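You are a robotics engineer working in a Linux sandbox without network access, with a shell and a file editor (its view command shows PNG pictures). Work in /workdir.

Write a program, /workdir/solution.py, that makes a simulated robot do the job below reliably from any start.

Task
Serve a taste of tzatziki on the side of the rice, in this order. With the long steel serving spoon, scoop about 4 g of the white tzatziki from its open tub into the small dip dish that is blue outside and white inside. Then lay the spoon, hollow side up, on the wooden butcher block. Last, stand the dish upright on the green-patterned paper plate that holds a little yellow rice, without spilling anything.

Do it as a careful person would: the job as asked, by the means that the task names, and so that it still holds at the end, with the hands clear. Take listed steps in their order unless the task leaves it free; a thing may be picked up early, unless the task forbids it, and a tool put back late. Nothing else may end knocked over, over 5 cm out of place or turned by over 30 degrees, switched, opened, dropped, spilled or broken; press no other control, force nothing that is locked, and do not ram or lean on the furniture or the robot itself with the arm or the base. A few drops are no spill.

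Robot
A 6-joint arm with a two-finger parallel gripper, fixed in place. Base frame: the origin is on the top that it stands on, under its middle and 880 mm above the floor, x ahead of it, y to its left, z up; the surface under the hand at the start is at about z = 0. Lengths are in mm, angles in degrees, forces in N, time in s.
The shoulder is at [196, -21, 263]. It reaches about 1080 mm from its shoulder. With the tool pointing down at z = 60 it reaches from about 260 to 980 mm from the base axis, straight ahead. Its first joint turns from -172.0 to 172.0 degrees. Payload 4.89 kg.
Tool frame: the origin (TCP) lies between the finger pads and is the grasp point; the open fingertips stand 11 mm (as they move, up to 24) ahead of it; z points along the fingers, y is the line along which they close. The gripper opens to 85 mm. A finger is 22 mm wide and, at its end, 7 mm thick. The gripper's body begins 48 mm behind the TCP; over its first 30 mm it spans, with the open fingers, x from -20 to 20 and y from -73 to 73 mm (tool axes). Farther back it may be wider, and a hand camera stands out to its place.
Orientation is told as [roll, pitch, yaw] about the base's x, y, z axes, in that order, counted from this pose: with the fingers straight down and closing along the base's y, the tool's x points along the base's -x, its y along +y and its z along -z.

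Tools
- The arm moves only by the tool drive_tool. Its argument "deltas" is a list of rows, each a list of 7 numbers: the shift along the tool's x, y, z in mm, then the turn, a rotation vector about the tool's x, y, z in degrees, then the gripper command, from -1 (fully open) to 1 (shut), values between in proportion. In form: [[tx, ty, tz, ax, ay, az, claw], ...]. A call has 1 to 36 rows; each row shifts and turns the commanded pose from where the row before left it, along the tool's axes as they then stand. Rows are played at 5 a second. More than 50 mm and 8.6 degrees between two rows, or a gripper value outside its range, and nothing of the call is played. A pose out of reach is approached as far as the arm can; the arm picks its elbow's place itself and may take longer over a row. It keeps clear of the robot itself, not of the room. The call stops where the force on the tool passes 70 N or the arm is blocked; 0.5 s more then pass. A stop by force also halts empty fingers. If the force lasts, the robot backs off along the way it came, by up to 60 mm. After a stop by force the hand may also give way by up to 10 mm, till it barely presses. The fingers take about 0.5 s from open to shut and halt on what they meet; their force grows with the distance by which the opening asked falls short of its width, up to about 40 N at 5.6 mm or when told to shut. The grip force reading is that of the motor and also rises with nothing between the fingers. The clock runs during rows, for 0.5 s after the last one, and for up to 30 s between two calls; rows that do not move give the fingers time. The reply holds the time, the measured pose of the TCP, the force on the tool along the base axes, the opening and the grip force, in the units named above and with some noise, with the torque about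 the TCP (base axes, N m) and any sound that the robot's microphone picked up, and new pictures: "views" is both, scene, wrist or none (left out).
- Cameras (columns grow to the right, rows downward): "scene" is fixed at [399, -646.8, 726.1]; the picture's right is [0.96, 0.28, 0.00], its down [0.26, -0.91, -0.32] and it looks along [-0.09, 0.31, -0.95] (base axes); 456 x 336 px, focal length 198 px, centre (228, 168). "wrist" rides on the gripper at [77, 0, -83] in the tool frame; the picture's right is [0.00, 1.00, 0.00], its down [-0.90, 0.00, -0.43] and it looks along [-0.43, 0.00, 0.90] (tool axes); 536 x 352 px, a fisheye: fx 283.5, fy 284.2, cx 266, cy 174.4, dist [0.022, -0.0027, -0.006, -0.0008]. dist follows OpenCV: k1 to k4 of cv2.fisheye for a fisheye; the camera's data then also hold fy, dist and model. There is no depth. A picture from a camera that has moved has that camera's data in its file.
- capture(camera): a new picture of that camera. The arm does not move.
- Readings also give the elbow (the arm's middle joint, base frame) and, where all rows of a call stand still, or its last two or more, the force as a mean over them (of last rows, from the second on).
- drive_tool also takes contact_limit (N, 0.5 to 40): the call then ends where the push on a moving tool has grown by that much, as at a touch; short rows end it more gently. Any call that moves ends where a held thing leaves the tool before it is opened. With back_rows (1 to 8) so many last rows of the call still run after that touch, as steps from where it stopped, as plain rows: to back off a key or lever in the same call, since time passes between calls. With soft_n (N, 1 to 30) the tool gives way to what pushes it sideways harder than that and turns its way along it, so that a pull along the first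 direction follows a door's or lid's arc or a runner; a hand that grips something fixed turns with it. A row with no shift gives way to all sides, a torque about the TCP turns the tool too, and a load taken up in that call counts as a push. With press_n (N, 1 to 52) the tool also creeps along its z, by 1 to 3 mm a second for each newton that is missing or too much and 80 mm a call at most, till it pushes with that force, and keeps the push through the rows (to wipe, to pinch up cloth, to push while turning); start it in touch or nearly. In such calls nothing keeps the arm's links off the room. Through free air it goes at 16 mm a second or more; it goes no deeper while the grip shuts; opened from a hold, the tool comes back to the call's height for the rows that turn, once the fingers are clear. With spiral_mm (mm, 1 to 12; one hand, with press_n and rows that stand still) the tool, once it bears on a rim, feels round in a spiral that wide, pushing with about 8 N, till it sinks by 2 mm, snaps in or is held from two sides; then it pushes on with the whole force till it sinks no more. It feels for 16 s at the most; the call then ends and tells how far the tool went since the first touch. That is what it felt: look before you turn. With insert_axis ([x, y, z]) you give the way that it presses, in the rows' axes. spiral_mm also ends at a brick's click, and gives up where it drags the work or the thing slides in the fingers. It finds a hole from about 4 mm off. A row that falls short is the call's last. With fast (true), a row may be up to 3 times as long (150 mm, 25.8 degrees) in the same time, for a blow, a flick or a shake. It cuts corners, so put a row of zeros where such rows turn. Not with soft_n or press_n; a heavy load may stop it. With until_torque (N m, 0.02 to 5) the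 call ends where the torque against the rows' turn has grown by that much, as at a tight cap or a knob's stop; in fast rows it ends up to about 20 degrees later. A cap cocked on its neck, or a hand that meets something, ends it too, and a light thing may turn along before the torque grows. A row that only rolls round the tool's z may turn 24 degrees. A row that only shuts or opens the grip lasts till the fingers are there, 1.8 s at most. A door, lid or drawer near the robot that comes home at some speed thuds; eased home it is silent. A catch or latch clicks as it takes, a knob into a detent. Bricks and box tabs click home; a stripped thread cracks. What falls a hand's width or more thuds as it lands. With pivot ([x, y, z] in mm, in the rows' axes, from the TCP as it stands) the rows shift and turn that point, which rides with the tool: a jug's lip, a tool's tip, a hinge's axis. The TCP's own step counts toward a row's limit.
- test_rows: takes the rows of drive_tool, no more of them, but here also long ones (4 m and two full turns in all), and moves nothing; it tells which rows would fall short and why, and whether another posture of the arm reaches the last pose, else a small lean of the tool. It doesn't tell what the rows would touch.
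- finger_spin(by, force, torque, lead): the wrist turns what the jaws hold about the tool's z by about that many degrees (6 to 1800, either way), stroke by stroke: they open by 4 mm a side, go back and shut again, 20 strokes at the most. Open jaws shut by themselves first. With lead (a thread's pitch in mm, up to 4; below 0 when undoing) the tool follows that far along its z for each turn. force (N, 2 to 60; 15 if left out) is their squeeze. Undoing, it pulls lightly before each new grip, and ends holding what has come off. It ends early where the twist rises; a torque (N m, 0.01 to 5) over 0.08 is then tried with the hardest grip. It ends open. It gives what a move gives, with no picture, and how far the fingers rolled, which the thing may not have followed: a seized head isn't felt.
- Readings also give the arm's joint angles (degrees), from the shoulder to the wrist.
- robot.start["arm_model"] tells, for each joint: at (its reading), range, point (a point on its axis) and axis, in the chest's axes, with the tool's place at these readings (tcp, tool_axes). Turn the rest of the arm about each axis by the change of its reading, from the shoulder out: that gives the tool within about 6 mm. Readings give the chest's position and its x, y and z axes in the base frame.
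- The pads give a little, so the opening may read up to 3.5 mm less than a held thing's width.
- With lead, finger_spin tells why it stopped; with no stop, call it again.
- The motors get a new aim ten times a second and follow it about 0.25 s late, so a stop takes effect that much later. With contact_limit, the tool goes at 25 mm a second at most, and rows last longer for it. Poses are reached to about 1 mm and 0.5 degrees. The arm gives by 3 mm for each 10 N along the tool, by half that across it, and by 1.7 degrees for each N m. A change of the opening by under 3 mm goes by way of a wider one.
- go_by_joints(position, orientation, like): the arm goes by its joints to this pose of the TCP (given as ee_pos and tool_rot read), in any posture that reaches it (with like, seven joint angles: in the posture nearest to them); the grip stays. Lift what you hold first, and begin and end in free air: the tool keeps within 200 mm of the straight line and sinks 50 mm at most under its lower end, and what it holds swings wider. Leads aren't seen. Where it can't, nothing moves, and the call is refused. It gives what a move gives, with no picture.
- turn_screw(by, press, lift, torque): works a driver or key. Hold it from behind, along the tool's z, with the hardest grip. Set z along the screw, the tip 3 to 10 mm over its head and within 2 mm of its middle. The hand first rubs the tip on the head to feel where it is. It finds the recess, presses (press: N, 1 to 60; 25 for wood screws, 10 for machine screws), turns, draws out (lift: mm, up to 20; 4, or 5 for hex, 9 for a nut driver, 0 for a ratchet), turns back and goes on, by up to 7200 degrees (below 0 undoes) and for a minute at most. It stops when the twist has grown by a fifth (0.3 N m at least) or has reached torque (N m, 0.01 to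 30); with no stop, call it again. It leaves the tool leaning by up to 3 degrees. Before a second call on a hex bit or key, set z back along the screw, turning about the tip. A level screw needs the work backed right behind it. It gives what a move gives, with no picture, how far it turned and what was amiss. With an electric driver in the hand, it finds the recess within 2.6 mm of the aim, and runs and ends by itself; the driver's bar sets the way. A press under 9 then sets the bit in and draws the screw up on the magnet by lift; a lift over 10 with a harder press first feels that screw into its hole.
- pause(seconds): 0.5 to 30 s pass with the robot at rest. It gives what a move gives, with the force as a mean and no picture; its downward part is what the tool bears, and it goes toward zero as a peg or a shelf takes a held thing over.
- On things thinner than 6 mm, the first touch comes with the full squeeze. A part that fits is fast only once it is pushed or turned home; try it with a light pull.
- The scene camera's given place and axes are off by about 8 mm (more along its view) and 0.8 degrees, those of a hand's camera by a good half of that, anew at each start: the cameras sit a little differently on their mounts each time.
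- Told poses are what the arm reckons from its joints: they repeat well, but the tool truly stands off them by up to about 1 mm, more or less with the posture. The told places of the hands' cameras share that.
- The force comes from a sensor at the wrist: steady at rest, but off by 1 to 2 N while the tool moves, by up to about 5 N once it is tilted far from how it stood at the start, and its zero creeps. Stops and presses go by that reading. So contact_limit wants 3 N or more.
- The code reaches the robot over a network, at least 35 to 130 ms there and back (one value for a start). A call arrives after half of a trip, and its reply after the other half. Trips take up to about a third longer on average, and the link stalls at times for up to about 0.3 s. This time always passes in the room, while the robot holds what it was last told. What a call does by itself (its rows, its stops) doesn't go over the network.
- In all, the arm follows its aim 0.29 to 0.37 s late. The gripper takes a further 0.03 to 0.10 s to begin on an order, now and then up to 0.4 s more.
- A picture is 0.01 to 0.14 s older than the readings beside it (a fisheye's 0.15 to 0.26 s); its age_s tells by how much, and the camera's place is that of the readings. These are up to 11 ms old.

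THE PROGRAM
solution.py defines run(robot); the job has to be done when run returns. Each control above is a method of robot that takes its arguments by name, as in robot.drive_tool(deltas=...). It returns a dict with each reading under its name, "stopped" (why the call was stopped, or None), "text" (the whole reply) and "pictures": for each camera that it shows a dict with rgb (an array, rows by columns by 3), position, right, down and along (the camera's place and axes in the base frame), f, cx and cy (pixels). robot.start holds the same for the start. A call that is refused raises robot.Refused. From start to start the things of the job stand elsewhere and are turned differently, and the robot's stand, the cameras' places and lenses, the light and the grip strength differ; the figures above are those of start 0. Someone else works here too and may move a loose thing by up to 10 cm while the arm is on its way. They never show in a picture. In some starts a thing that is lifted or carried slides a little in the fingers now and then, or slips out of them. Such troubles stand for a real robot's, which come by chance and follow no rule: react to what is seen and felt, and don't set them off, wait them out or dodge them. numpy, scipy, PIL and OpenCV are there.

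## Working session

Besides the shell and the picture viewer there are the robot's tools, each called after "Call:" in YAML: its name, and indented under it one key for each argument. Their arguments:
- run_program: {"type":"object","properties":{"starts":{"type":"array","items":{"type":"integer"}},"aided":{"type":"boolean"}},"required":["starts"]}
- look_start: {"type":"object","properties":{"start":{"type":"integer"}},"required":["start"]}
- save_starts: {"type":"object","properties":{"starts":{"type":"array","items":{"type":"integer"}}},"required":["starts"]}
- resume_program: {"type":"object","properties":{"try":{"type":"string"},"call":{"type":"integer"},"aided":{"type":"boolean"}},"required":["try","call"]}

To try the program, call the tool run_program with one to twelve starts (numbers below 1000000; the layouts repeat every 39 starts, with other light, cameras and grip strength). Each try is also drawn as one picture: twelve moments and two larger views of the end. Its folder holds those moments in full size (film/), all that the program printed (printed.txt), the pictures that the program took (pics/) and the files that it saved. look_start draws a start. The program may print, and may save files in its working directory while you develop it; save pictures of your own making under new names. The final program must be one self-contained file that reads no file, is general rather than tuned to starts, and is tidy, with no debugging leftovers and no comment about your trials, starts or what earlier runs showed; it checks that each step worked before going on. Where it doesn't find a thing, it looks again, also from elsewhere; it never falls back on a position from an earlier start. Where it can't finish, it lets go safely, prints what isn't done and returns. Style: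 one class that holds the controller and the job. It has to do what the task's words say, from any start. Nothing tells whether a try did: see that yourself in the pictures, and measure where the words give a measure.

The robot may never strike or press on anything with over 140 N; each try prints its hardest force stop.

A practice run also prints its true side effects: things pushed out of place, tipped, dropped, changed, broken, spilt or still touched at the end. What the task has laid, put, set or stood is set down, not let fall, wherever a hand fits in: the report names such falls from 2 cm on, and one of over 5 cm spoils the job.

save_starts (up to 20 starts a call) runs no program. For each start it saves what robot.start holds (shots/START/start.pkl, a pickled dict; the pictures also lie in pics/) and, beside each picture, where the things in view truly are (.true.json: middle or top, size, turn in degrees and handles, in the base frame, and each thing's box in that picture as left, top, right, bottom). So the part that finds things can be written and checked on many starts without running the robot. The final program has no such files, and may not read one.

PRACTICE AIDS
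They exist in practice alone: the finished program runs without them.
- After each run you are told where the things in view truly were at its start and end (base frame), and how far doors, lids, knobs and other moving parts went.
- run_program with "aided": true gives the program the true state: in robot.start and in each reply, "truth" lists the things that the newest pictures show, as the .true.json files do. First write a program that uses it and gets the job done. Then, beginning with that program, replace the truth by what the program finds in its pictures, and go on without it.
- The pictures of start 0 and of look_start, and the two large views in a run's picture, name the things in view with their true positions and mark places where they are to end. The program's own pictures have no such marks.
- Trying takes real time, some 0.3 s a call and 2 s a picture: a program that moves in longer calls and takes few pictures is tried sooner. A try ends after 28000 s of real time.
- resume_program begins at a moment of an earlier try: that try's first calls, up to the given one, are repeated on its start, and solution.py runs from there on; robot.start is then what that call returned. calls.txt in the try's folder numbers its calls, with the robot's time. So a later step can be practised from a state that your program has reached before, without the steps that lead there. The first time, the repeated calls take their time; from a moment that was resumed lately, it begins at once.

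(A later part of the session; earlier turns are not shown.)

View /workdir/w/m0.png

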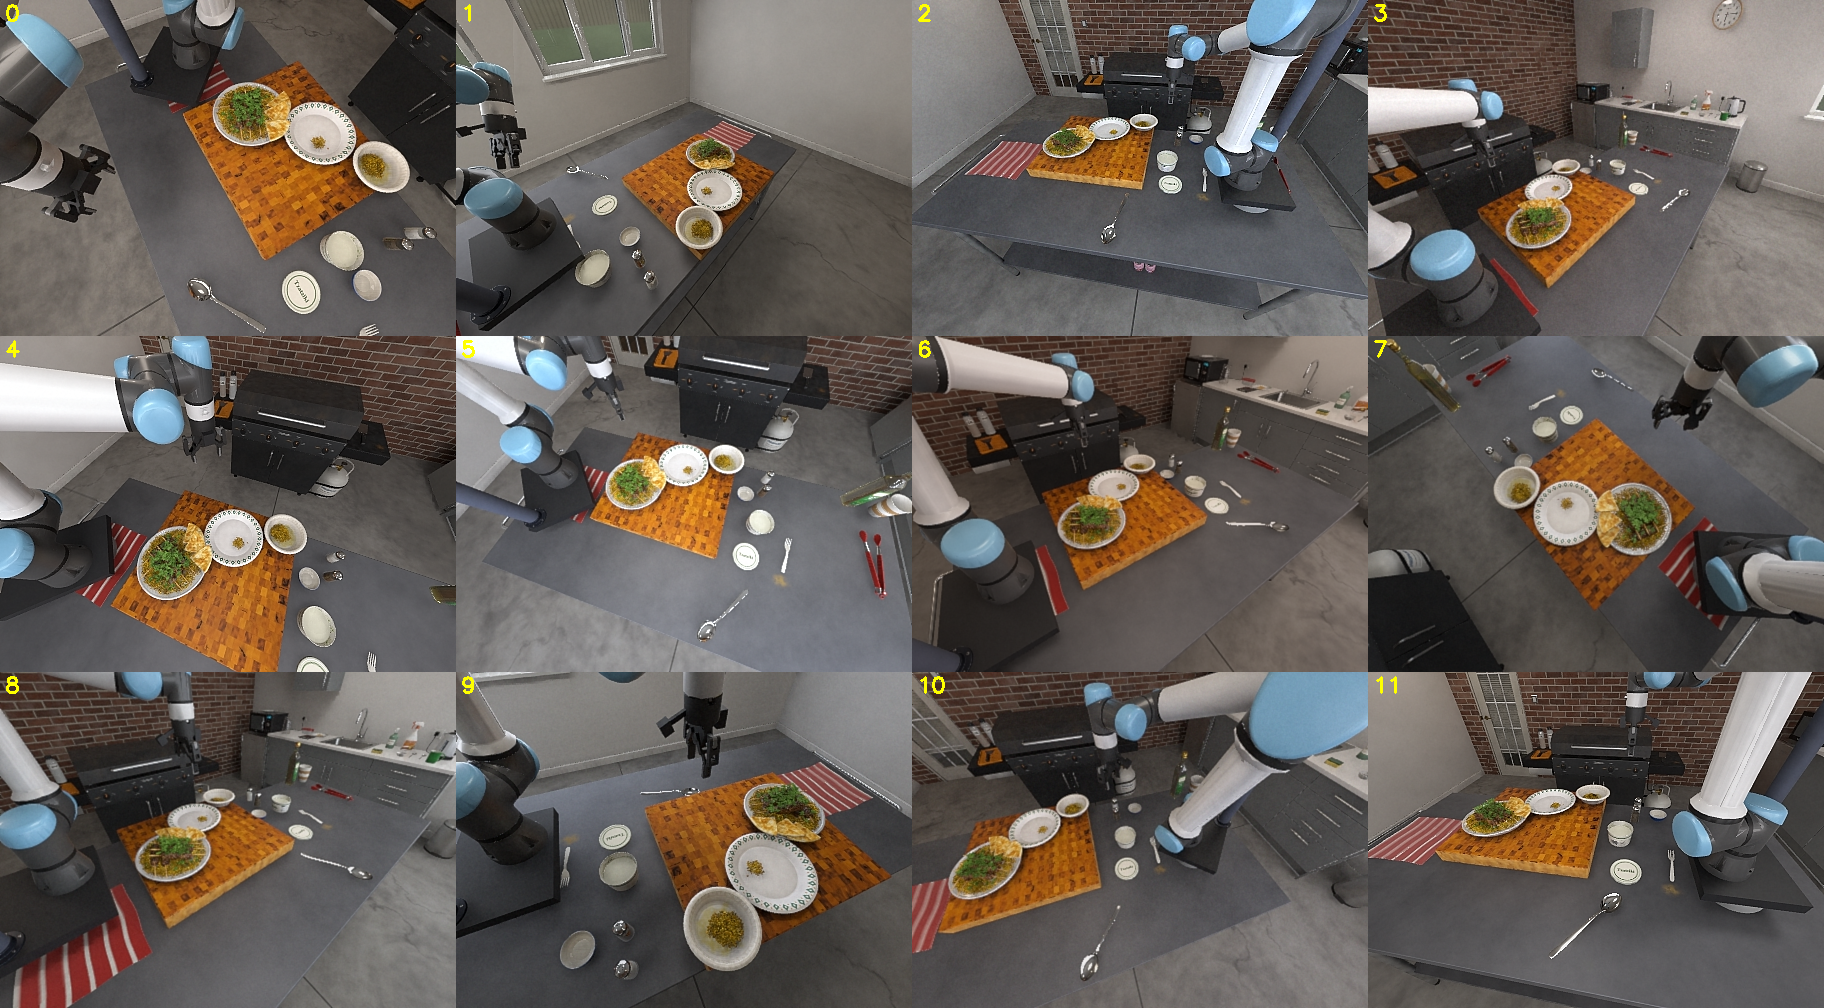

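View /workdir/w/m1.png

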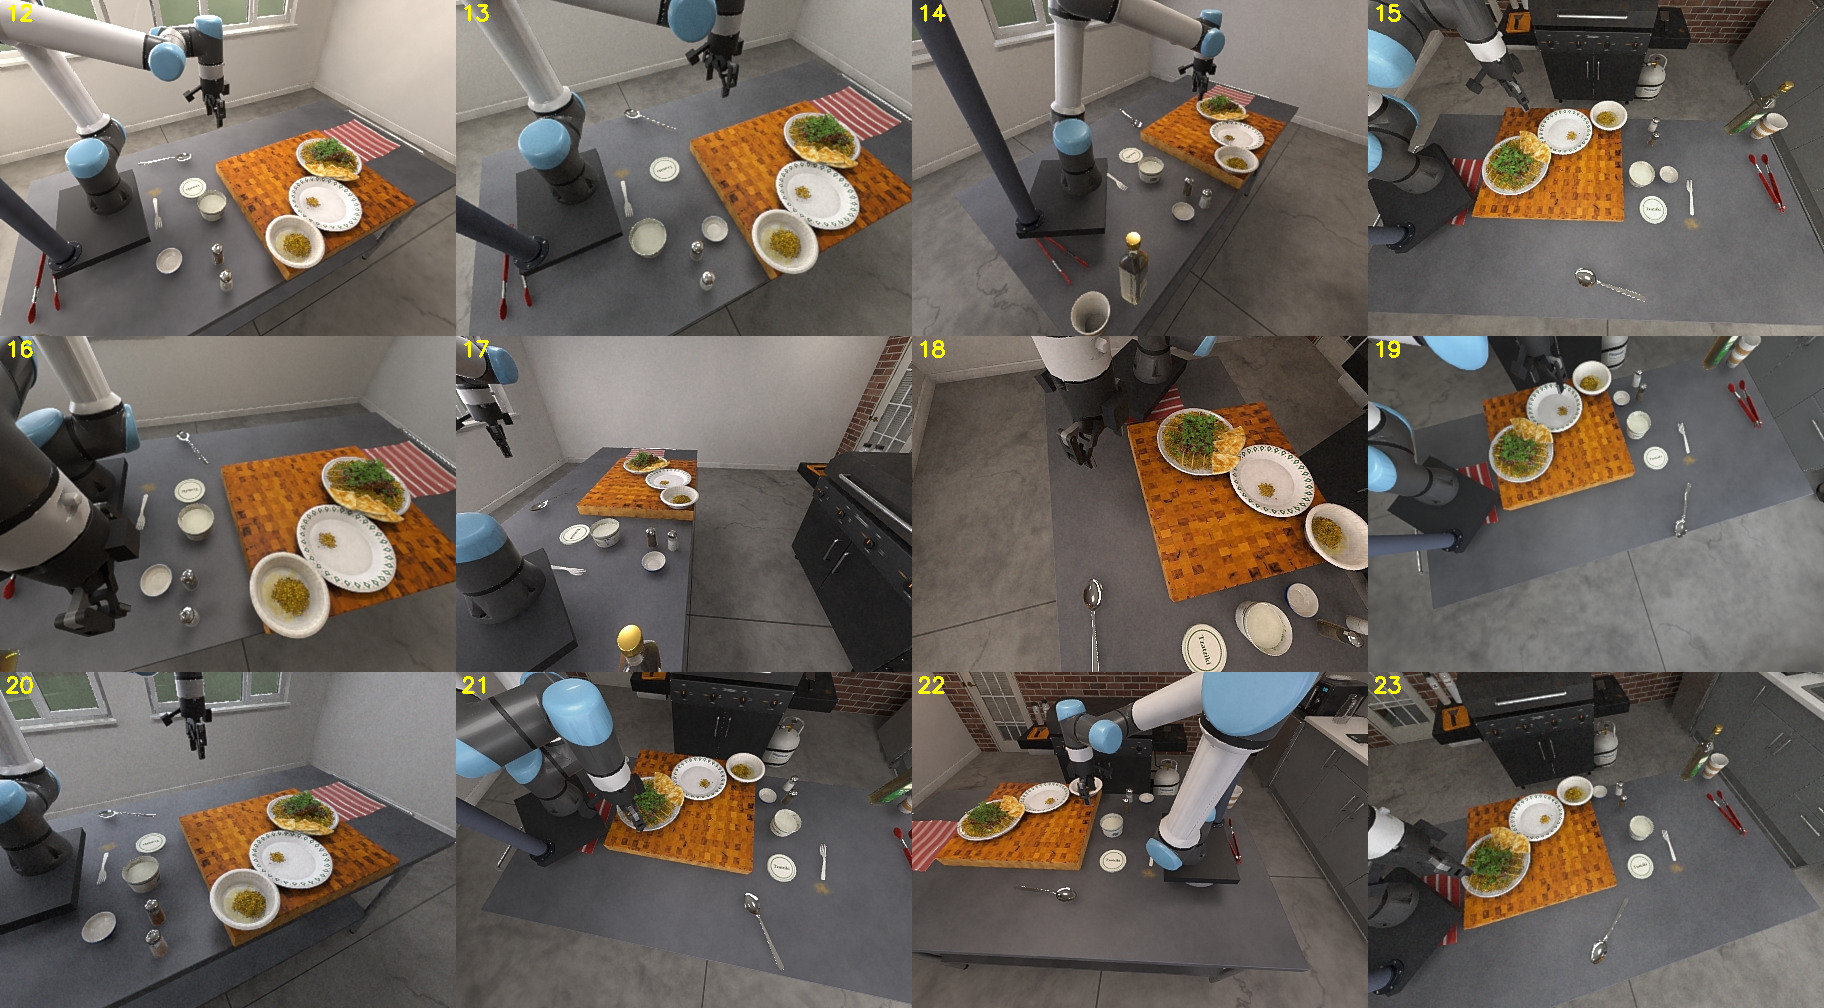

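View /workdir/w/m2.png

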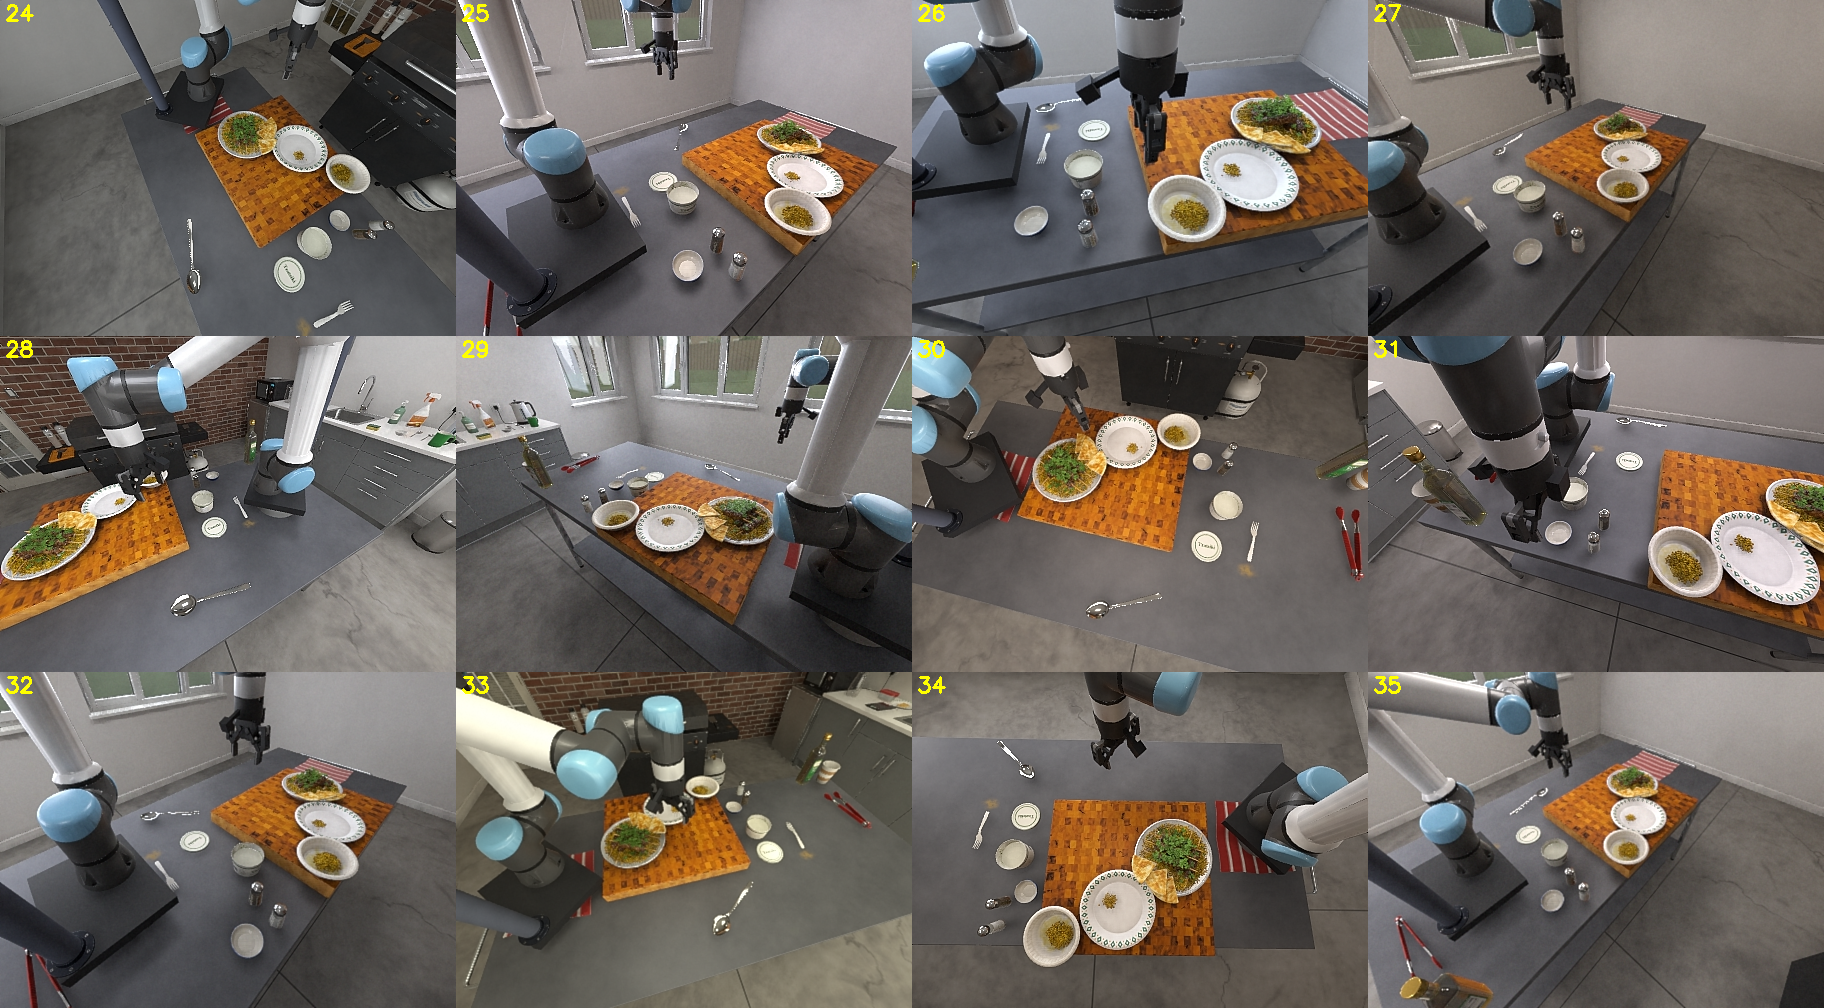

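```bash
cd /workdir; python3 -c "
import pickle,cv2,numpy as np
ims=[]
for s in [1,2,9,11,12,16,20,26,31,13,35,36]:
    d=pickle.load(open(f'shots/{s}/start.pkl','rb'))
    im=d['pictures']['wrist']['rgb'][:,:,::-1].copy()
    cv2.putText(im,str(s),(5,20),0,0.7,(0,255,255),2)
    ims.append(im)
cv2.imwrite('w/m.png',np.vstack([np.hstack(ims[i:i+3]) for i in range(0,12,3)]))
for s in range(0,39,4):
    d=pickle.load(open(f'shots/{s}/start.pkl','rb'))
    w=d['pictures']['wrist']
    print(s,w['rgb'].shape,w['f'],w.get('fy'),w['cx'],w['cy'],w.get('dist'),w['position']-d['ee_pos'],w['along'],d['joint angles'],d['arm_model']['range'], d['arm_model']['point'][0])
"
python3 - <<'E'
import json
for s in range(39):
    for c in ('scene','wrist'):
        t=json.load(open(f'/workdir/shots/{s}/pics/000_{c}.true.json'))
        for x in t['things']:
            if x['name'] not in ['serving spoon','tzatziki tub','dip dish','butcher block','paper plate'] and 'kefta' not in x['name'] and 'pita' not in x['name']:
                print(s,c,x['name'],x['centre'],x.get('size'),x.get('foot_top_z'))
E
```

```text
0 (352, 536, 3) 283.5 284.2 266.0 174.4 [ 0.022  -0.0027 -0.006  -0.0008] [-77.1   0.5  82.7] [ 4.295e-01 -7.000e-04 -9.031e-01] [-98.8, 19.7, 0.0, 90.3, 110.1, 90.0, -98.9] [[-170.0, 170.0], [-95.0, 112.0], [0.0, 0.0], [2.0, 164.0], [-66.0, 273.0], [-170.0, 170.0], [-175.0, 175.0]] [60.0, 0.0, 0.0]
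4 (352, 536, 3) 283.5 284.2 266.0 174.4 [ 0.022  -0.0027 -0.006  -0.0008] [-77.   -0.2  82.5] [ 0.4306  0.0011 -0.9026] [86.0, 16.7, 0.0, 86.6, 103.3, 90.0, 86.0] [[-170.0, 170.0], [-95.0, 112.0], [0.0, 0.0], [2.0, 164.0], [-66.0, 273.0], [-170.0, 170.0], [-175.0, 175.0]] [60.0, 0.0, 0.0]
8 (352, 536, 3) 283.5 284.2 266.0 174.4 [ 0.022  -0.0027 -0.006  -0.0008] [-78.2   0.3  81.9] [ 0.4306 -0.0025 -0.9025] [-15.8, -3.0, 0.0, 106.6, 103.7, 90.0, -15.7] [[-170.0, 170.0], [-95.0, 112.0], [0.0, 0.0], [2.0, 164.0], [-66.0, 273.0], [-170.0, 170.0], [-175.0, 175.0]] [60.0, 0.0, 0.0]
12 (352, 536, 3) 283.5 284.2 266.0 174.4 [ 0.022  -0.0027 -0.006  -0.0008] [-76.8  -0.2  82.6] [ 4.297e-01  6.000e-04 -9.030e-01] [-20.2, -10.7, 0.0, 116.4, 105.6, 90.0, -20.3] [[-170.0, 170.0], [-95.0, 112.0], [0.0, 0.0], [2.0, 164.0], [-66.0, 273.0], [-170.0, 170.0], [-175.0, 175.0]] [60.0, 0.0, 0.0]
16 (352, 536, 3) 283.5 284.2 266.0 174.4 [ 0.022  -0.0027 -0.006  -0.0008] [-76.8   0.1  82.8] [ 4.302e-01 -9.000e-04 -9.027e-01] [-78.8, -5.7, 0.0, 121.2, 115.5, 90.0, -78.9] [[-170.0, 170.0], [-95.0, 112.0], [0.0, 0.0], [2.0, 164.0], [-66.0, 273.0], [-170.0, 170.0], [-175.0, 175.0]] [60.0, 0.0, 0.0]
20 (352, 536, 3) 283.5 284.2 266.0 174.4 [ 0.022  -0.0027 -0.006  -0.0008] [-77.1   0.1  82.3] [ 0.4319 -0.0016 -0.9019] [-9.5, 6.1, 0.0, 100.4, 106.7, 90.0, -9.4] [[-170.0, 170.0], [-95.0, 112.0], [0.0, 0.0], [2.0, 164.0], [-66.0, 273.0], [-170.0, 170.0], [-175.0, 175.0]] [60.0, 0.0, 0.0]
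24 (352, 536, 3) 283.5 284.2 266.0 174.4 [ 0.022  -0.0027 -0.006  -0.0008] [-76.7   0.3  82.3] [ 0.4309 -0.0017 -0.9025] [-23.7, -13.4, 0.0, 120.5, 107.2, 90.0, -23.7] [[-170.0, 170.0], [-95.0, 112.0], [0.0, 0.0], [2.0, 164.0], [-66.0, 273.0], [-170.0, 170.0], [-175.0, 175.0]] [60.0, 0.0, 0.0]
28 (352, 536, 3) 283.5 284.2 266.0 174.4 [ 0.022  -0.0027 -0.006  -0.0008] [-76.8   0.4  82.6] [ 4.305e-01 -4.000e-04 -9.026e-01] [32.0, 3.3, 0.0, 110.1, 113.4, 90.0, 31.9] [[-170.0, 170.0], [-95.0, 112.0], [0.0, 0.0], [2.0, 164.0], [-66.0, 273.0], [-170.0, 170.0], [-175.0, 175.0]] [60.0, 0.0, 0.0]
32 (352, 536, 3) 283.5 284.2 266.0 174.4 [ 0.022  -0.0027 -0.006  -0.0008] [-76.4   0.4  82.4] [ 0.4289 -0.0015 -0.9034] [-29.6, -2.4, 0.0, 109.2, 106.8, 90.0, -29.6] [[-170.0, 170.0], [-95.0, 112.0], [0.0, 0.0], [2.0, 164.0], [-66.0, 273.0], [-170.0, 170.0], [-175.0, 175.0]] [60.0, 0.0, 0.0]
36 (352, 536, 3) 283.5 284.2 266.0 174.4 [ 0.022  -0.0027 -0.006  -0.0008] [-76.9   0.2  82.5] [ 4.304e-01  8.000e-04 -9.027e-01] [-53.2, -11.5, 0.0, 113.0, 101.5, 90.0, -53.2] [[-170.0, 170.0], [-95.0, 112.0], [0.0, 0.0], [2.0, 164.0], [-66.0, 273.0], [-170.0, 170.0], [-175.0, 175.0]] [60.0, 0.0, 0.0]
1 scene plastic fork [140.0, -60.0, 6.0] [160.0, 24.0, 12.0] [0.0, 12.0]
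1 scene tzatziki tub lid [315.0, 0.0, 5.0] [118.0, 118.0, 10.0] [0.0, 10.0]
1 wrist plastic fork [140.0, -60.0, 6.0] [160.0, 24.0, 12.0] [0.0, 12.0]
1 wrist tzatziki tub lid [315.0, 0.0, 5.0] [118.0, 118.0, 10.0] [0.0, 10.0]
2 scene pepper shaker [335.0, -340.0, 44.0] [42.0, 42.0, 88.0] [0.0, 88.0]
2 scene paper bowl [564.0, -429.0, 81.0] [179.0, 179.0, 42.0] [60.0, 103.0]
2 scene salt shaker [325.0, -425.0, 44.0] [42.0, 42.0, 88.0] [0.0, 88.0]
2 scene tzatziki tub lid [365.0, 0.0, 5.0] [118.0, 118.0, 10.0] [0.0, 10.0]
2 wrist pepper shaker [335.0, -340.0, 44.0] [42.0, 42.0, 88.0] [0.0, 88.0]
2 wrist paper bowl [564.0, -429.0, 81.0] [179.0, 179.0, 42.0] [60.0, 103.0]
2 wrist salt shaker [325.0, -425.0, 44.0] [42.0, 42.0, 88.0] [0.0, 88.0]
2 wrist tzatziki tub lid [365.0, 0.0, 5.0] [118.0, 118.0, 10.0] [0.0, 10.0]
3 scene serving platter [387.0, 116.0, 73.0] [281.0, 281.0, 26.0] [60.0, 86.0]
3 wrist serving platter [387.0, 116.0, 73.0] [281.0, 281.0, 26.0] [60.0, 86.0]
4 scene serving platter [192.0, 356.0, 73.0] [281.0, 281.0, 26.0] [60.0, 86.0]
4 wrist serving platter [192.0, 356.0, 73.0] [281.0, 281.0, 26.0] [60.0, 86.0]
5 scene serving platter [356.0, -191.0, 73.0] [281.0, 281.0, 26.0] [60.0, 86.0]
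5 wrist serving platter [356.0, -191.0, 73.0] [281.0, 281.0, 26.0] [60.0, 86.0]
6 scene serving platter [387.0, 116.0, 73.0] [281.0, 281.0, 26.0] [60.0, 86.0]
6 scene paper bowl [786.0, 379.0, 81.0] [179.0, 179.0, 42.0] [60.0, 103.0]
6 wrist serving platter [387.0, 116.0, 73.0] [281.0, 281.0, 26.0] [60.0, 86.0]
6 wrist paper bowl [786.0, 379.0, 81.0] [179.0, 179.0, 42.0] [60.0, 103.0]
7 scene serving platter [192.0, 356.0, 73.0] [281.0, 281.0, 26.0] [60.0, 86.0]
7 wrist serving platter [192.0, 356.0, 73.0] [281.0, 281.0, 26.0] [60.0, 86.0]
8 scene serving platter [387.0, -84.0, 73.0] [281.0, 281.0, 26.0] [60.0, 86.0]
8 scene paper bowl [786.0, 179.0, 81.0] [179.0, 179.0, 42.0] [60.0, 103.0]
8 wrist serving platter [387.0, -84.0, 73.0] [281.0, 281.0, 26.0] [60.0, 86.0]
8 wrist paper bowl [786.0, 179.0, 81.0] [179.0, 179.0, 42.0] [60.0, 103.0]
9 scene serving platter [913.0, -166.0, 73.0] [281.0, 281.0, 26.0] [60.0, 86.0]
9 scene paper bowl [514.0, -429.0, 81.0] [179.0, 179.0, 42.0] [60.0, 103.0]
9 scene tzatziki tub lid [315.0, 0.0, 5.0] [118.0, 118.0, 10.0] [0.0, 10.0]
9 wrist serving platter [913.0, -166.0, 73.0] [281.0, 281.0, 26.0] [60.0, 86.0]
9 wrist paper bowl [514.0, -429.0, 81.0] [179.0, 179.0, 42.0] [60.0, 103.0]
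9 wrist tzatziki tub lid [315.0, 0.0, 5.0] [118.0, 118.0, 10.0] [0.0, 10.0]
10 scene pepper shaker [477.0, -3.0, 44.0] [42.0, 42.0, 88.0] [0.0, 88.0]
10 scene salt shaker [530.0, -71.0, 44.0] [42.0, 42.0, 88.0] [0.0, 88.0]
10 scene paper bowl [702.0, 95.0, 81.0] [179.0, 179.0, 42.0] [60.0, 103.0]
10 scene plastic fork [177.0, 92.0, 6.0] [160.0, 24.0, 12.0] [0.0, 12.0]
10 scene tzatziki tub lid [258.0, 258.0, 5.0] [118.0, 118.0, 10.0] [0.0, 10.0]
10 wrist pepper shaker [477.0, -3.0, 44.0] [42.0, 42.0, 88.0] [0.0, 88.0]
10 wrist salt shaker [530.0, -71.0, 44.0] [42.0, 42.0, 88.0] [0.0, 88.0]
10 wrist paper bowl [702.0, 95.0, 81.0] [179.0, 179.0, 42.0] [60.0, 103.0]
10 wrist plastic fork [177.0, 92.0, 6.0] [160.0, 24.0, 12.0] [0.0, 12.0]
10 wrist tzatziki tub lid [258.0, 258.0, 5.0] [118.0, 118.0, 10.0] [0.0, 10.0]
11 scene pepper shaker [335.0, -340.0, 44.0] [42.0, 42.0, 88.0] [0.0, 88.0]
11 scene salt shaker [325.0, -425.0, 44.0] [42.0, 42.0, 88.0] [0.0, 88.0]
11 scene paper bowl [564.0, -429.0, 81.0] [179.0, 179.0, 42.0] [60.0, 103.0]
11 wrist pepper shaker [335.0, -340.0, 44.0] [42.0, 42.0, 88.0] [0.0, 88.0]
11 wrist salt shaker [325.0, -425.0, 44.0] [42.0, 42.0, 88.0] [0.0, 88.0]
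11 wrist paper bowl [564.0, -429.0, 81.0] [179.0, 179.0, 42.0] [60.0, 103.0]
12 scene tzatziki tub lid [365.0, 0.0, 5.0] [118.0, 118.0, 10.0] [0.0, 10.0]
12 scene plastic fork [190.0, -60.0, 6.0] [160.0, 24.0, 12.0] [0.0, 12.0]
12 wrist tzatziki tub lid [365.0, 0.0, 5.0] [118.0, 118.0, 10.0] [0.0, 10.0]
12 wrist plastic fork [190.0, -60.0, 6.0] [160.0, 24.0, 12.0] [0.0, 12.0]
13 scene tzatziki tub lid [365.0, 0.0, 5.0] [118.0, 118.0, 10.0] [0.0, 10.0]
13 wrist tzatziki tub lid [365.0, 0.0, 5.0] [118.0, 118.0, 10.0] [0.0, 10.0]
14 scene paper bowl [702.0, 95.0, 81.0] [179.0, 179.0, 42.0] [60.0, 103.0]
14 scene pepper shaker [477.0, -4.0, 44.0] [42.0, 42.0, 88.0] [0.0, 88.0]
14 scene tzatziki tub lid [258.0, 258.0, 5.0] [118.0, 118.0, 10.0] [0.0, 10.0]
14 scene serving platter [798.0, 563.0, 73.0] [281.0, 281.0, 26.0] [60.0, 86.0]
14 wrist paper bowl [702.0, 95.0, 81.0] [179.0, 179.0, 42.0] [60.0, 103.0]
14 wrist pepper shaker [477.0, -4.0, 44.0] [42.0, 42.0, 88.0] [0.0, 88.0]
14 wrist tzatziki tub lid [258.0, 258.0, 5.0] [118.0, 118.0, 10.0] [0.0, 10.0]
14 wrist serving platter [798.0, 563.0, 73.0] [281.0, 281.0, 26.0] [60.0, 86.0]
15 scene serving platter [356.0, -191.0, 73.0] [281.0, 281.0, 26.0] [60.0, 86.0]
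15 scene paper bowl [824.0, -288.0, 81.0] [179.0, 179.0, 42.0] [60.0, 103.0]
15 wrist serving platter [356.0, -191.0, 73.0] [281.0, 281.0, 26.0] [60.0, 86.0]
15 wrist paper bowl [824.0, -288.0, 81.0] [179.0, 179.0, 42.0] [60.0, 103.0]
16 scene salt shaker [325.0, -425.0, 44.0] [42.0, 42.0, 88.0] [0.0, 88.0]
16 scene pepper shaker [335.0, -340.0, 44.0] [42.0, 42.0, 88.0] [0.0, 88.0]
16 scene paper bowl [564.0, -429.0, 81.0] [179.0, 179.0, 42.0] [60.0, 103.0]
16 scene olive oil bottle [-100.0, -430.0, 144.0] [62.0, 62.0, 288.0] [0.0, 288.0]
16 scene plastic fork [190.0, -60.0, 6.0] [160.0, 24.0, 12.0] [0.0, 12.0]
16 wrist salt shaker [325.0, -425.0, 44.0] [42.0, 42.0, 88.0] [0.0, 88.0]
16 wrist pepper shaker [335.0, -340.0, 44.0] [42.0, 42.0, 88.0] [0.0, 88.0]
16 wrist paper bowl [564.0, -429.0, 81.0] [179.0, 179.0, 42.0] [60.0, 103.0]
16 wrist olive oil bottle [-100.0, -430.0, 144.0] [62.0, 62.0, 288.0] [0.0, 288.0]
16 wrist plastic fork [190.0, -60.0, 6.0] [160.0, 24.0, 12.0] [0.0, 12.0]
17 scene tzatziki tub lid [258.0, 258.0, 5.0] [118.0, 118.0, 10.0] [0.0, 10.0]
17 wrist tzatziki tub lid [258.0, 258.0, 5.0] [118.0, 118.0, 10.0] [0.0, 10.0]
18 scene serving platter [356.0, -192.0, 73.0] [281.0, 281.0, 26.0] [60.0, 86.0]
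18 wrist serving platter [356.0, -192.0, 73.0] [281.0, 281.0, 26.0] [60.0, 86.0]
19 scene serving platter [356.0, -192.0, 73.0] [281.0, 281.0, 26.0] [60.0, 86.0]
19 scene paper bowl [824.0, -288.0, 81.0] [179.0, 179.0, 42.0] [60.0, 103.0]
19 wrist serving platter [356.0, -192.0, 73.0] [281.0, 281.0, 26.0] [60.0, 86.0]
19 wrist paper bowl [824.0, -288.0, 81.0] [179.0, 179.0, 42.0] [60.0, 103.0]
20 scene tzatziki tub lid [365.0, 50.0, 5.0] [118.0, 118.0, 10.0] [0.0, 10.0]
20 wrist tzatziki tub lid [365.0, 50.0, 5.0] [118.0, 118.0, 10.0] [0.0, 10.0]
21 scene serving platter [356.0, -192.0, 73.0] [281.0, 281.0, 26.0] [60.0, 86.0]
21 wrist serving platter [356.0, -192.0, 73.0] [281.0, 281.0, 26.0] [60.0, 86.0]
22 scene tzatziki tub lid [365.0, 0.0, 5.0] [118.0, 118.0, 10.0] [0.0, 10.0]
22 scene pepper shaker [335.0, -340.0, 44.0] [42.0, 42.0, 88.0] [0.0, 88.0]
22 scene plastic fork [190.0, -60.0, 6.0] [160.0, 24.0, 12.0] [0.0, 12.0]
22 scene paper bowl [564.0, -429.0, 81.0] [179.0, 179.0, 42.0] [60.0, 103.0]
22 scene salt shaker [325.0, -425.0, 44.0] [42.0, 42.0, 88.0] [0.0, 88.0]
22 wrist tzatziki tub lid [365.0, 0.0, 5.0] [118.0, 118.0, 10.0] [0.0, 10.0]
22 wrist pepper shaker [335.0, -340.0, 44.0] [42.0, 42.0, 88.0] [0.0, 88.0]
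22 wrist plastic fork [190.0, -60.0, 6.0] [160.0, 24.0, 12.0] [0.0, 12.0]
22 wrist paper bowl [564.0, -429.0, 81.0] [179.0, 179.0, 42.0] [60.0, 103.0]
22 wrist salt shaker [325.0, -425.0, 44.0] [42.0, 42.0, 88.0] [0.0, 88.0]
23 scene serving platter [356.0, -191.0, 73.0] [281.0, 281.0, 26.0] [60.0, 86.0]
23 wrist serving platter [356.0, -191.0, 73.0] [281.0, 281.0, 26.0] [60.0, 86.0]
24 scene serving platter [356.0, -191.0, 73.0] [281.0, 281.0, 26.0] [60.0, 86.0]
24 wrist serving platter [356.0, -191.0, 73.0] [281.0, 281.0, 26.0] [60.0, 86.0]
25 scene tzatziki tub lid [365.0, 50.0, 5.0] [118.0, 118.0, 10.0] [0.0, 10.0]
25 wrist tzatziki tub lid [365.0, 50.0, 5.0] [118.0, 118.0, 10.0] [0.0, 10.0]
26 scene paper bowl [564.0, -379.0, 81.0] [179.0, 179.0, 42.0] [60.0, 103.0]
26 scene salt shaker [325.0, -375.0, 44.0] [42.0, 42.0, 88.0] [0.0, 88.0]
26 scene pepper shaker [335.0, -290.0, 44.0] [42.0, 42.0, 88.0] [0.0, 88.0]
26 wrist paper bowl [564.0, -379.0, 81.0] [179.0, 179.0, 42.0] [60.0, 103.0]
26 wrist salt shaker [325.0, -375.0, 44.0] [42.0, 42.0, 88.0] [0.0, 88.0]
26 wrist pepper shaker [335.0, -290.0, 44.0] [42.0, 42.0, 88.0] [0.0, 88.0]
27 scene paper bowl [564.0, -379.0, 81.0] [179.0, 179.0, 42.0] [60.0, 103.0]
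27 scene pepper shaker [335.0, -290.0, 44.0] [42.0, 42.0, 88.0] [0.0, 88.0]
27 scene tzatziki tub lid [365.0, 50.0, 5.0] [118.0, 118.0, 10.0] [0.0, 10.0]
27 scene salt shaker [325.0, -375.0, 44.0] [42.0, 42.0, 88.0] [0.0, 88.0]
27 wrist paper bowl [564.0, -379.0, 81.0] [179.0, 179.0, 42.0] [60.0, 103.0]
27 wrist pepper shaker [335.0, -290.0, 44.0] [42.0, 42.0, 88.0] [0.0, 88.0]
27 wrist tzatziki tub lid [365.0, 50.0, 5.0] [118.0, 118.0, 10.0] [0.0, 10.0]
27 wrist salt shaker [325.0, -375.0, 44.0] [42.0, 42.0, 88.0] [0.0, 88.0]
28 scene tzatziki tub lid [258.0, 258.0, 5.0] [118.0, 118.0, 10.0] [0.0, 10.0]
28 wrist tzatziki tub lid [258.0, 258.0, 5.0] [118.0, 118.0, 10.0] [0.0, 10.0]
29 scene serving platter [387.0, -84.0, 73.0] [281.0, 281.0, 26.0] [60.0, 86.0]
29 wrist serving platter [387.0, -84.0, 73.0] [281.0, 281.0, 26.0] [60.0, 86.0]
30 scene serving platter [356.0, -191.0, 73.0] [281.0, 281.0, 26.0] [60.0, 86.0]
30 scene paper bowl [824.0, -288.0, 81.0] [179.0, 179.0, 42.0] [60.0, 103.0]
30 wrist serving platter [356.0, -191.0, 73.0] [281.0, 281.0, 26.0] [60.0, 86.0]
30 wrist paper bowl [824.0, -288.0, 81.0] [179.0, 179.0, 42.0] [60.0, 103.0]
31 scene salt shaker [325.0, -425.0, 44.0] [42.0, 42.0, 88.0] [0.0, 88.0]
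31 scene pepper shaker [335.0, -340.0, 44.0] [42.0, 42.0, 88.0] [0.0, 88.0]
31 scene lid [-100.0, -430.0, 282.0] [33.0, 33.0, 20.0] [272.0, 292.0]
31 scene paper bowl [564.0, -429.0, 81.0] [179.0, 179.0, 42.0] [60.0, 103.0]
31 scene olive oil bottle [-100.0, -430.0, 144.0] [62.0, 62.0, 288.0] [0.0, 288.0]
31 wrist salt shaker [325.0, -425.0, 44.0] [42.0, 42.0, 88.0] [0.0, 88.0]
31 wrist pepper shaker [335.0, -340.0, 44.0] [42.0, 42.0, 88.0] [0.0, 88.0]
31 wrist lid [-100.0, -430.0, 282.0] [33.0, 33.0, 20.0] [272.0, 292.0]
31 wrist paper bowl [564.0, -429.0, 81.0] [179.0, 179.0, 42.0] [60.0, 103.0]
31 wrist olive oil bottle [-100.0, -430.0, 144.0] [62.0, 62.0, 288.0] [0.0, 288.0]
32 scene tzatziki tub lid [365.0, 0.0, 5.0] [118.0, 118.0, 10.0] [0.0, 10.0]
32 scene paper bowl [564.0, -429.0, 81.0] [179.0, 179.0, 42.0] [60.0, 103.0]
32 scene pepper shaker [335.0, -340.0, 44.0] [42.0, 42.0, 88.0] [0.0, 88.0]
32 wrist tzatziki tub lid [365.0, 0.0, 5.0] [118.0, 118.0, 10.0] [0.0, 10.0]
32 wrist paper bowl [564.0, -429.0, 81.0] [179.0, 179.0, 42.0] [60.0, 103.0]
32 wrist pepper shaker [335.0, -340.0, 44.0] [42.0, 42.0, 88.0] [0.0, 88.0]
33 scene serving platter [356.0, -191.0, 73.0] [281.0, 281.0, 26.0] [60.0, 86.0]
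33 wrist serving platter [356.0, -191.0, 73.0] [281.0, 281.0, 26.0] [60.0, 86.0]
34 scene serving platter [192.0, 356.0, 73.0] [281.0, 281.0, 26.0] [60.0, 86.0]
34 wrist serving platter [192.0, 356.0, 73.0] [281.0, 281.0, 26.0] [60.0, 86.0]
35 scene tzatziki tub lid [315.0, 50.0, 5.0] [118.0, 118.0, 10.0] [0.0, 10.0]
35 scene paper bowl [514.0, -379.0, 81.0] [179.0, 179.0, 42.0] [60.0, 103.0]
35 scene pepper shaker [285.0, -290.0, 44.0] [42.0, 42.0, 88.0] [0.0, 88.0]
35 wrist tzatziki tub lid [315.0, 50.0, 5.0] [118.0, 118.0, 10.0] [0.0, 10.0]
35 wrist paper bowl [514.0, -379.0, 81.0] [179.0, 179.0, 42.0] [60.0, 103.0]
35 wrist pepper shaker [285.0, -290.0, 44.0] [42.0, 42.0, 88.0] [0.0, 88.0]
36 scene pepper shaker [335.0, -340.0, 44.0] [42.0, 42.0, 88.0] [0.0, 88.0]
36 scene paper bowl [564.0, -429.0, 81.0] [179.0, 179.0, 42.0] [60.0, 103.0]
36 scene salt shaker [325.0, -425.0, 44.0] [42.0, 42.0, 88.0] [0.0, 88.0]
36 scene tzatziki tub lid [365.0, 0.0, 5.0] [118.0, 118.0, 10.0] [0.0, 10.0]
36 wrist pepper shaker [335.0, -340.0, 44.0] [42.0, 42.0, 88.0] [0.0, 88.0]
36 wrist paper bowl [564.0, -429.0, 81.0] [179.0, 179.0, 42.0] [60.0, 103.0]
36 wrist salt shaker [325.0, -425.0, 44.0] [42.0, 42.0, 88.0] [0.0, 88.0]
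36 wrist tzatziki tub lid [365.0, 0.0, 5.0] [118.0, 118.0, 10.0] [0.0, 10.0]
37 scene paper bowl [786.0, 79.0, 81.0] [179.0, 179.0, 42.0] [60.0, 103.0]
37 wrist paper bowl [786.0, 79.0, 81.0] [179.0, 179.0, 42.0] [60.0, 103.0]
38 scene serving platter [387.0, -84.0, 73.0] [281.0, 281.0, 26.0] [60.0, 86.0]
38 scene paper bowl [786.0, 179.0, 81.0] [179.0, 179.0, 42.0] [60.0, 103.0]
38 wrist serving platter [387.0, -84.0, 73.0] [281.0, 281.0, 26.0] [60.0, 86.0]
38 wrist paper bowl [786.0, 179.0, 81.0] [179.0, 179.0, 42.0] [60.0, 103.0]
```

View /workdir/w/m.png

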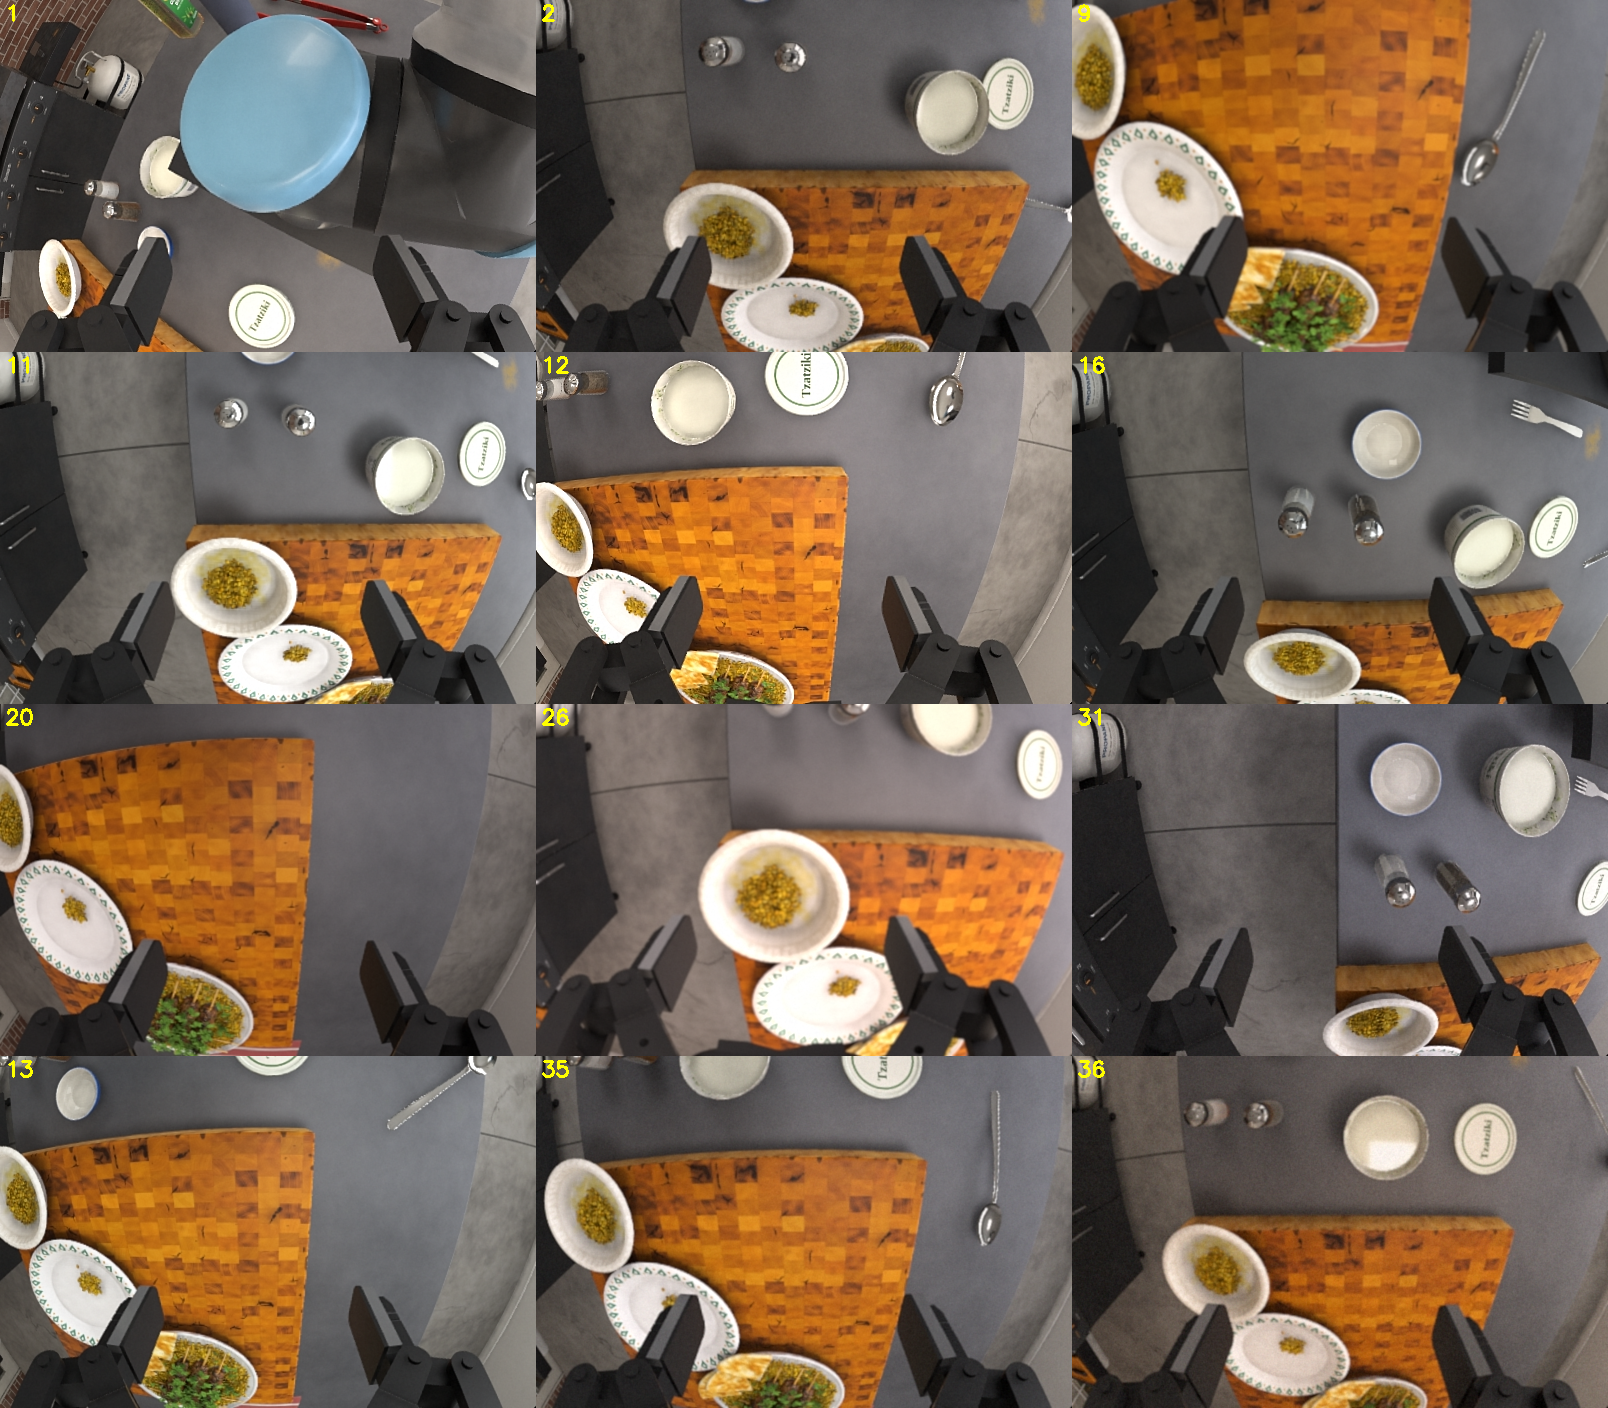

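```bash
mkdir -p /workdir/dev && cd /workdir/dev && cat > base.py <<'E'
import numpy as np, cv2, pickle, time
from scipy.spatial.transform import Rotation as Rot
R0 = np.diag([-1., 1., -1.])
def unit(v):
    v=np.asarray(v,float); return v/np.linalg.norm(v)
def rot(axis, deg): return Rot.from_rotvec(unit(axis)*np.radians(deg)).as_matrix()
def from_rpy(r): return Rot.from_euler('xyz', r, degrees=True).as_matrix() @ R0
def to_rpy(R): return Rot.from_matrix(R @ R0.T).as_euler('xyz', degrees=True)
X,Y,Z=np.eye(3)
def heading(d): return np.array([np.cos(np.radians(d)),np.sin(np.radians(d)),0.])
class Dev:
    def __init__(s, robot):
        s.r=robot; s.last=robot.start; s.grip=-1.; s.log=[]; s.truth={}
        s.note(robot.start,'start')
    def note(s,rep,tag=''):
        s.last=rep
        tr=rep.get('truth')
        if tr:
            for x in (tr['things'] if isinstance(tr,dict) and 'things' in tr else tr): 
                if isinstance(x,dict): s.truth[x['name']]=x
        s.log.append((tag,rep))
        print(tag,'t',rep['t'],rep['ee_pos'],rep['tool_rot'],'F',rep['contact_force'],'T',rep['wrist_torque'],'w',rep['width'],rep['grip_force'],rep['stopped'] or '')
        return rep
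    def save(s): pickle.dump(s.log,open('log.pkl','wb'))
    @property
    def p(s): return np.array(s.last['ee_pos'],float)
    @property
    def R(s): return from_rpy(s.last['tool_rot'])
    def rows(s,poses,step=45,turn=8,grip=None):
        p,R=s.p,s.R; out=[]
        if grip is not None: s.grip=grip
        for q,Q in poses:
            rv=Rot.from_matrix(R.T@Q).as_rotvec()
            n=max(1,int(np.ceil(max(np.linalg.norm(q-p)/step,np.degrees(np.linalg.norm(rv))/turn))))
            d=(q-p)/n; dR=Rot.from_rotvec(rv/n).as_matrix()
            for i in range(n):
                out.append([*map(float,R.T@d),*map(float,np.degrees(rv/n)),float(s.grip)]); R=R@dR
            p=q
        return out
    def path(s,poses,tag='',step=45,turn=8,grip=None,views='none',still=0,**kw):
        rows=s.rows(poses,step,turn,grip)+[[0,0,0,0,0,0,s.grip]]*still
        for i in range(0,len(rows),36):
            rep=s.note(s.r.drive_tool(deltas=rows[i:i+36],views=views if i+36>=len(rows) else 'none',**kw),tag)
            if rep['stopped']: break
        return rep
    def go(s,p,R,tag='',**kw): return s.path([(np.array(p,float),R)],tag,**kw)
    def jgo(s,p,R,tag='',**kw): return s.note(s.r.go_by_joints(position=list(map(float,p)),orientation=list(map(float,to_rpy(R))),**kw),tag)
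    def hand(s,g,n=1,tag='hand',views='none'):
        s.grip=g; return s.note(s.r.drive_tool(deltas=[[0,0,0,0,0,0,g]]*n,views=views),tag)
CAM=np.array([77.,0,-83]); ALONG=unit([-.43,0,.903])
def view_pose(target,dist,yaw,lean):
    """camera looks at target along heading yaw, lean deg off vertical"""
    R=rot(Z,yaw)@rot(Y,-(lean-25.5))@R0
    return np.array(target)-dist*(R@ALONG)-R@CAM,R
E
cat > e1.py <<'E'
def run(robot):
    d=Dev(robot)
    print(robot.start.keys()); print(str(robot.start['truth'])[:600])
    T=d.truth
    sp=T['serving spoon']; tub=np.array(T['tzatziki tub']['centre']); dish=np.array(T['dip dish']['centre'])
    def look(t,dist,yaw,lean,tag):
        p,R=view_pose(t,dist,yaw,lean)
        d.path([(np.array([d.p[0],d.p[1],max(d.p[2],230)]),d.R),(np.array([p[0],p[1],max(p[2],230)]),R),(p,R)],tag,views='wrist',still=2)
    look(tub,220,0,0,'tub'); look(tub,220,0,40,'tub'); look(tub,200,60,55,'tub')
    look(dish,220,0,0,'dish'); look(dish,240,-70,45,'dish'); look(dish,200,-90,60,'dish')
    c=np.array(sp['centre']); y=sp['yaw']
    look(c,230,y-90,0,'spoon'); look(c,220,y-90,45,'spoon'); look(c,190,y-90,70,'spoon'); look(c,220,y-180,45,'spoon')
    look(np.array(T['paper plate']['centre']),280,-20,10,'plate')
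    print(d.last['text'])
    rep=robot.pause(seconds=3); print(rep['text']); print({k:v for k,v in rep.items() if k not in('text','truth')})
    d.save()
E
cat base.py e1.py > ../solution.py
```

```text
(no output)
```

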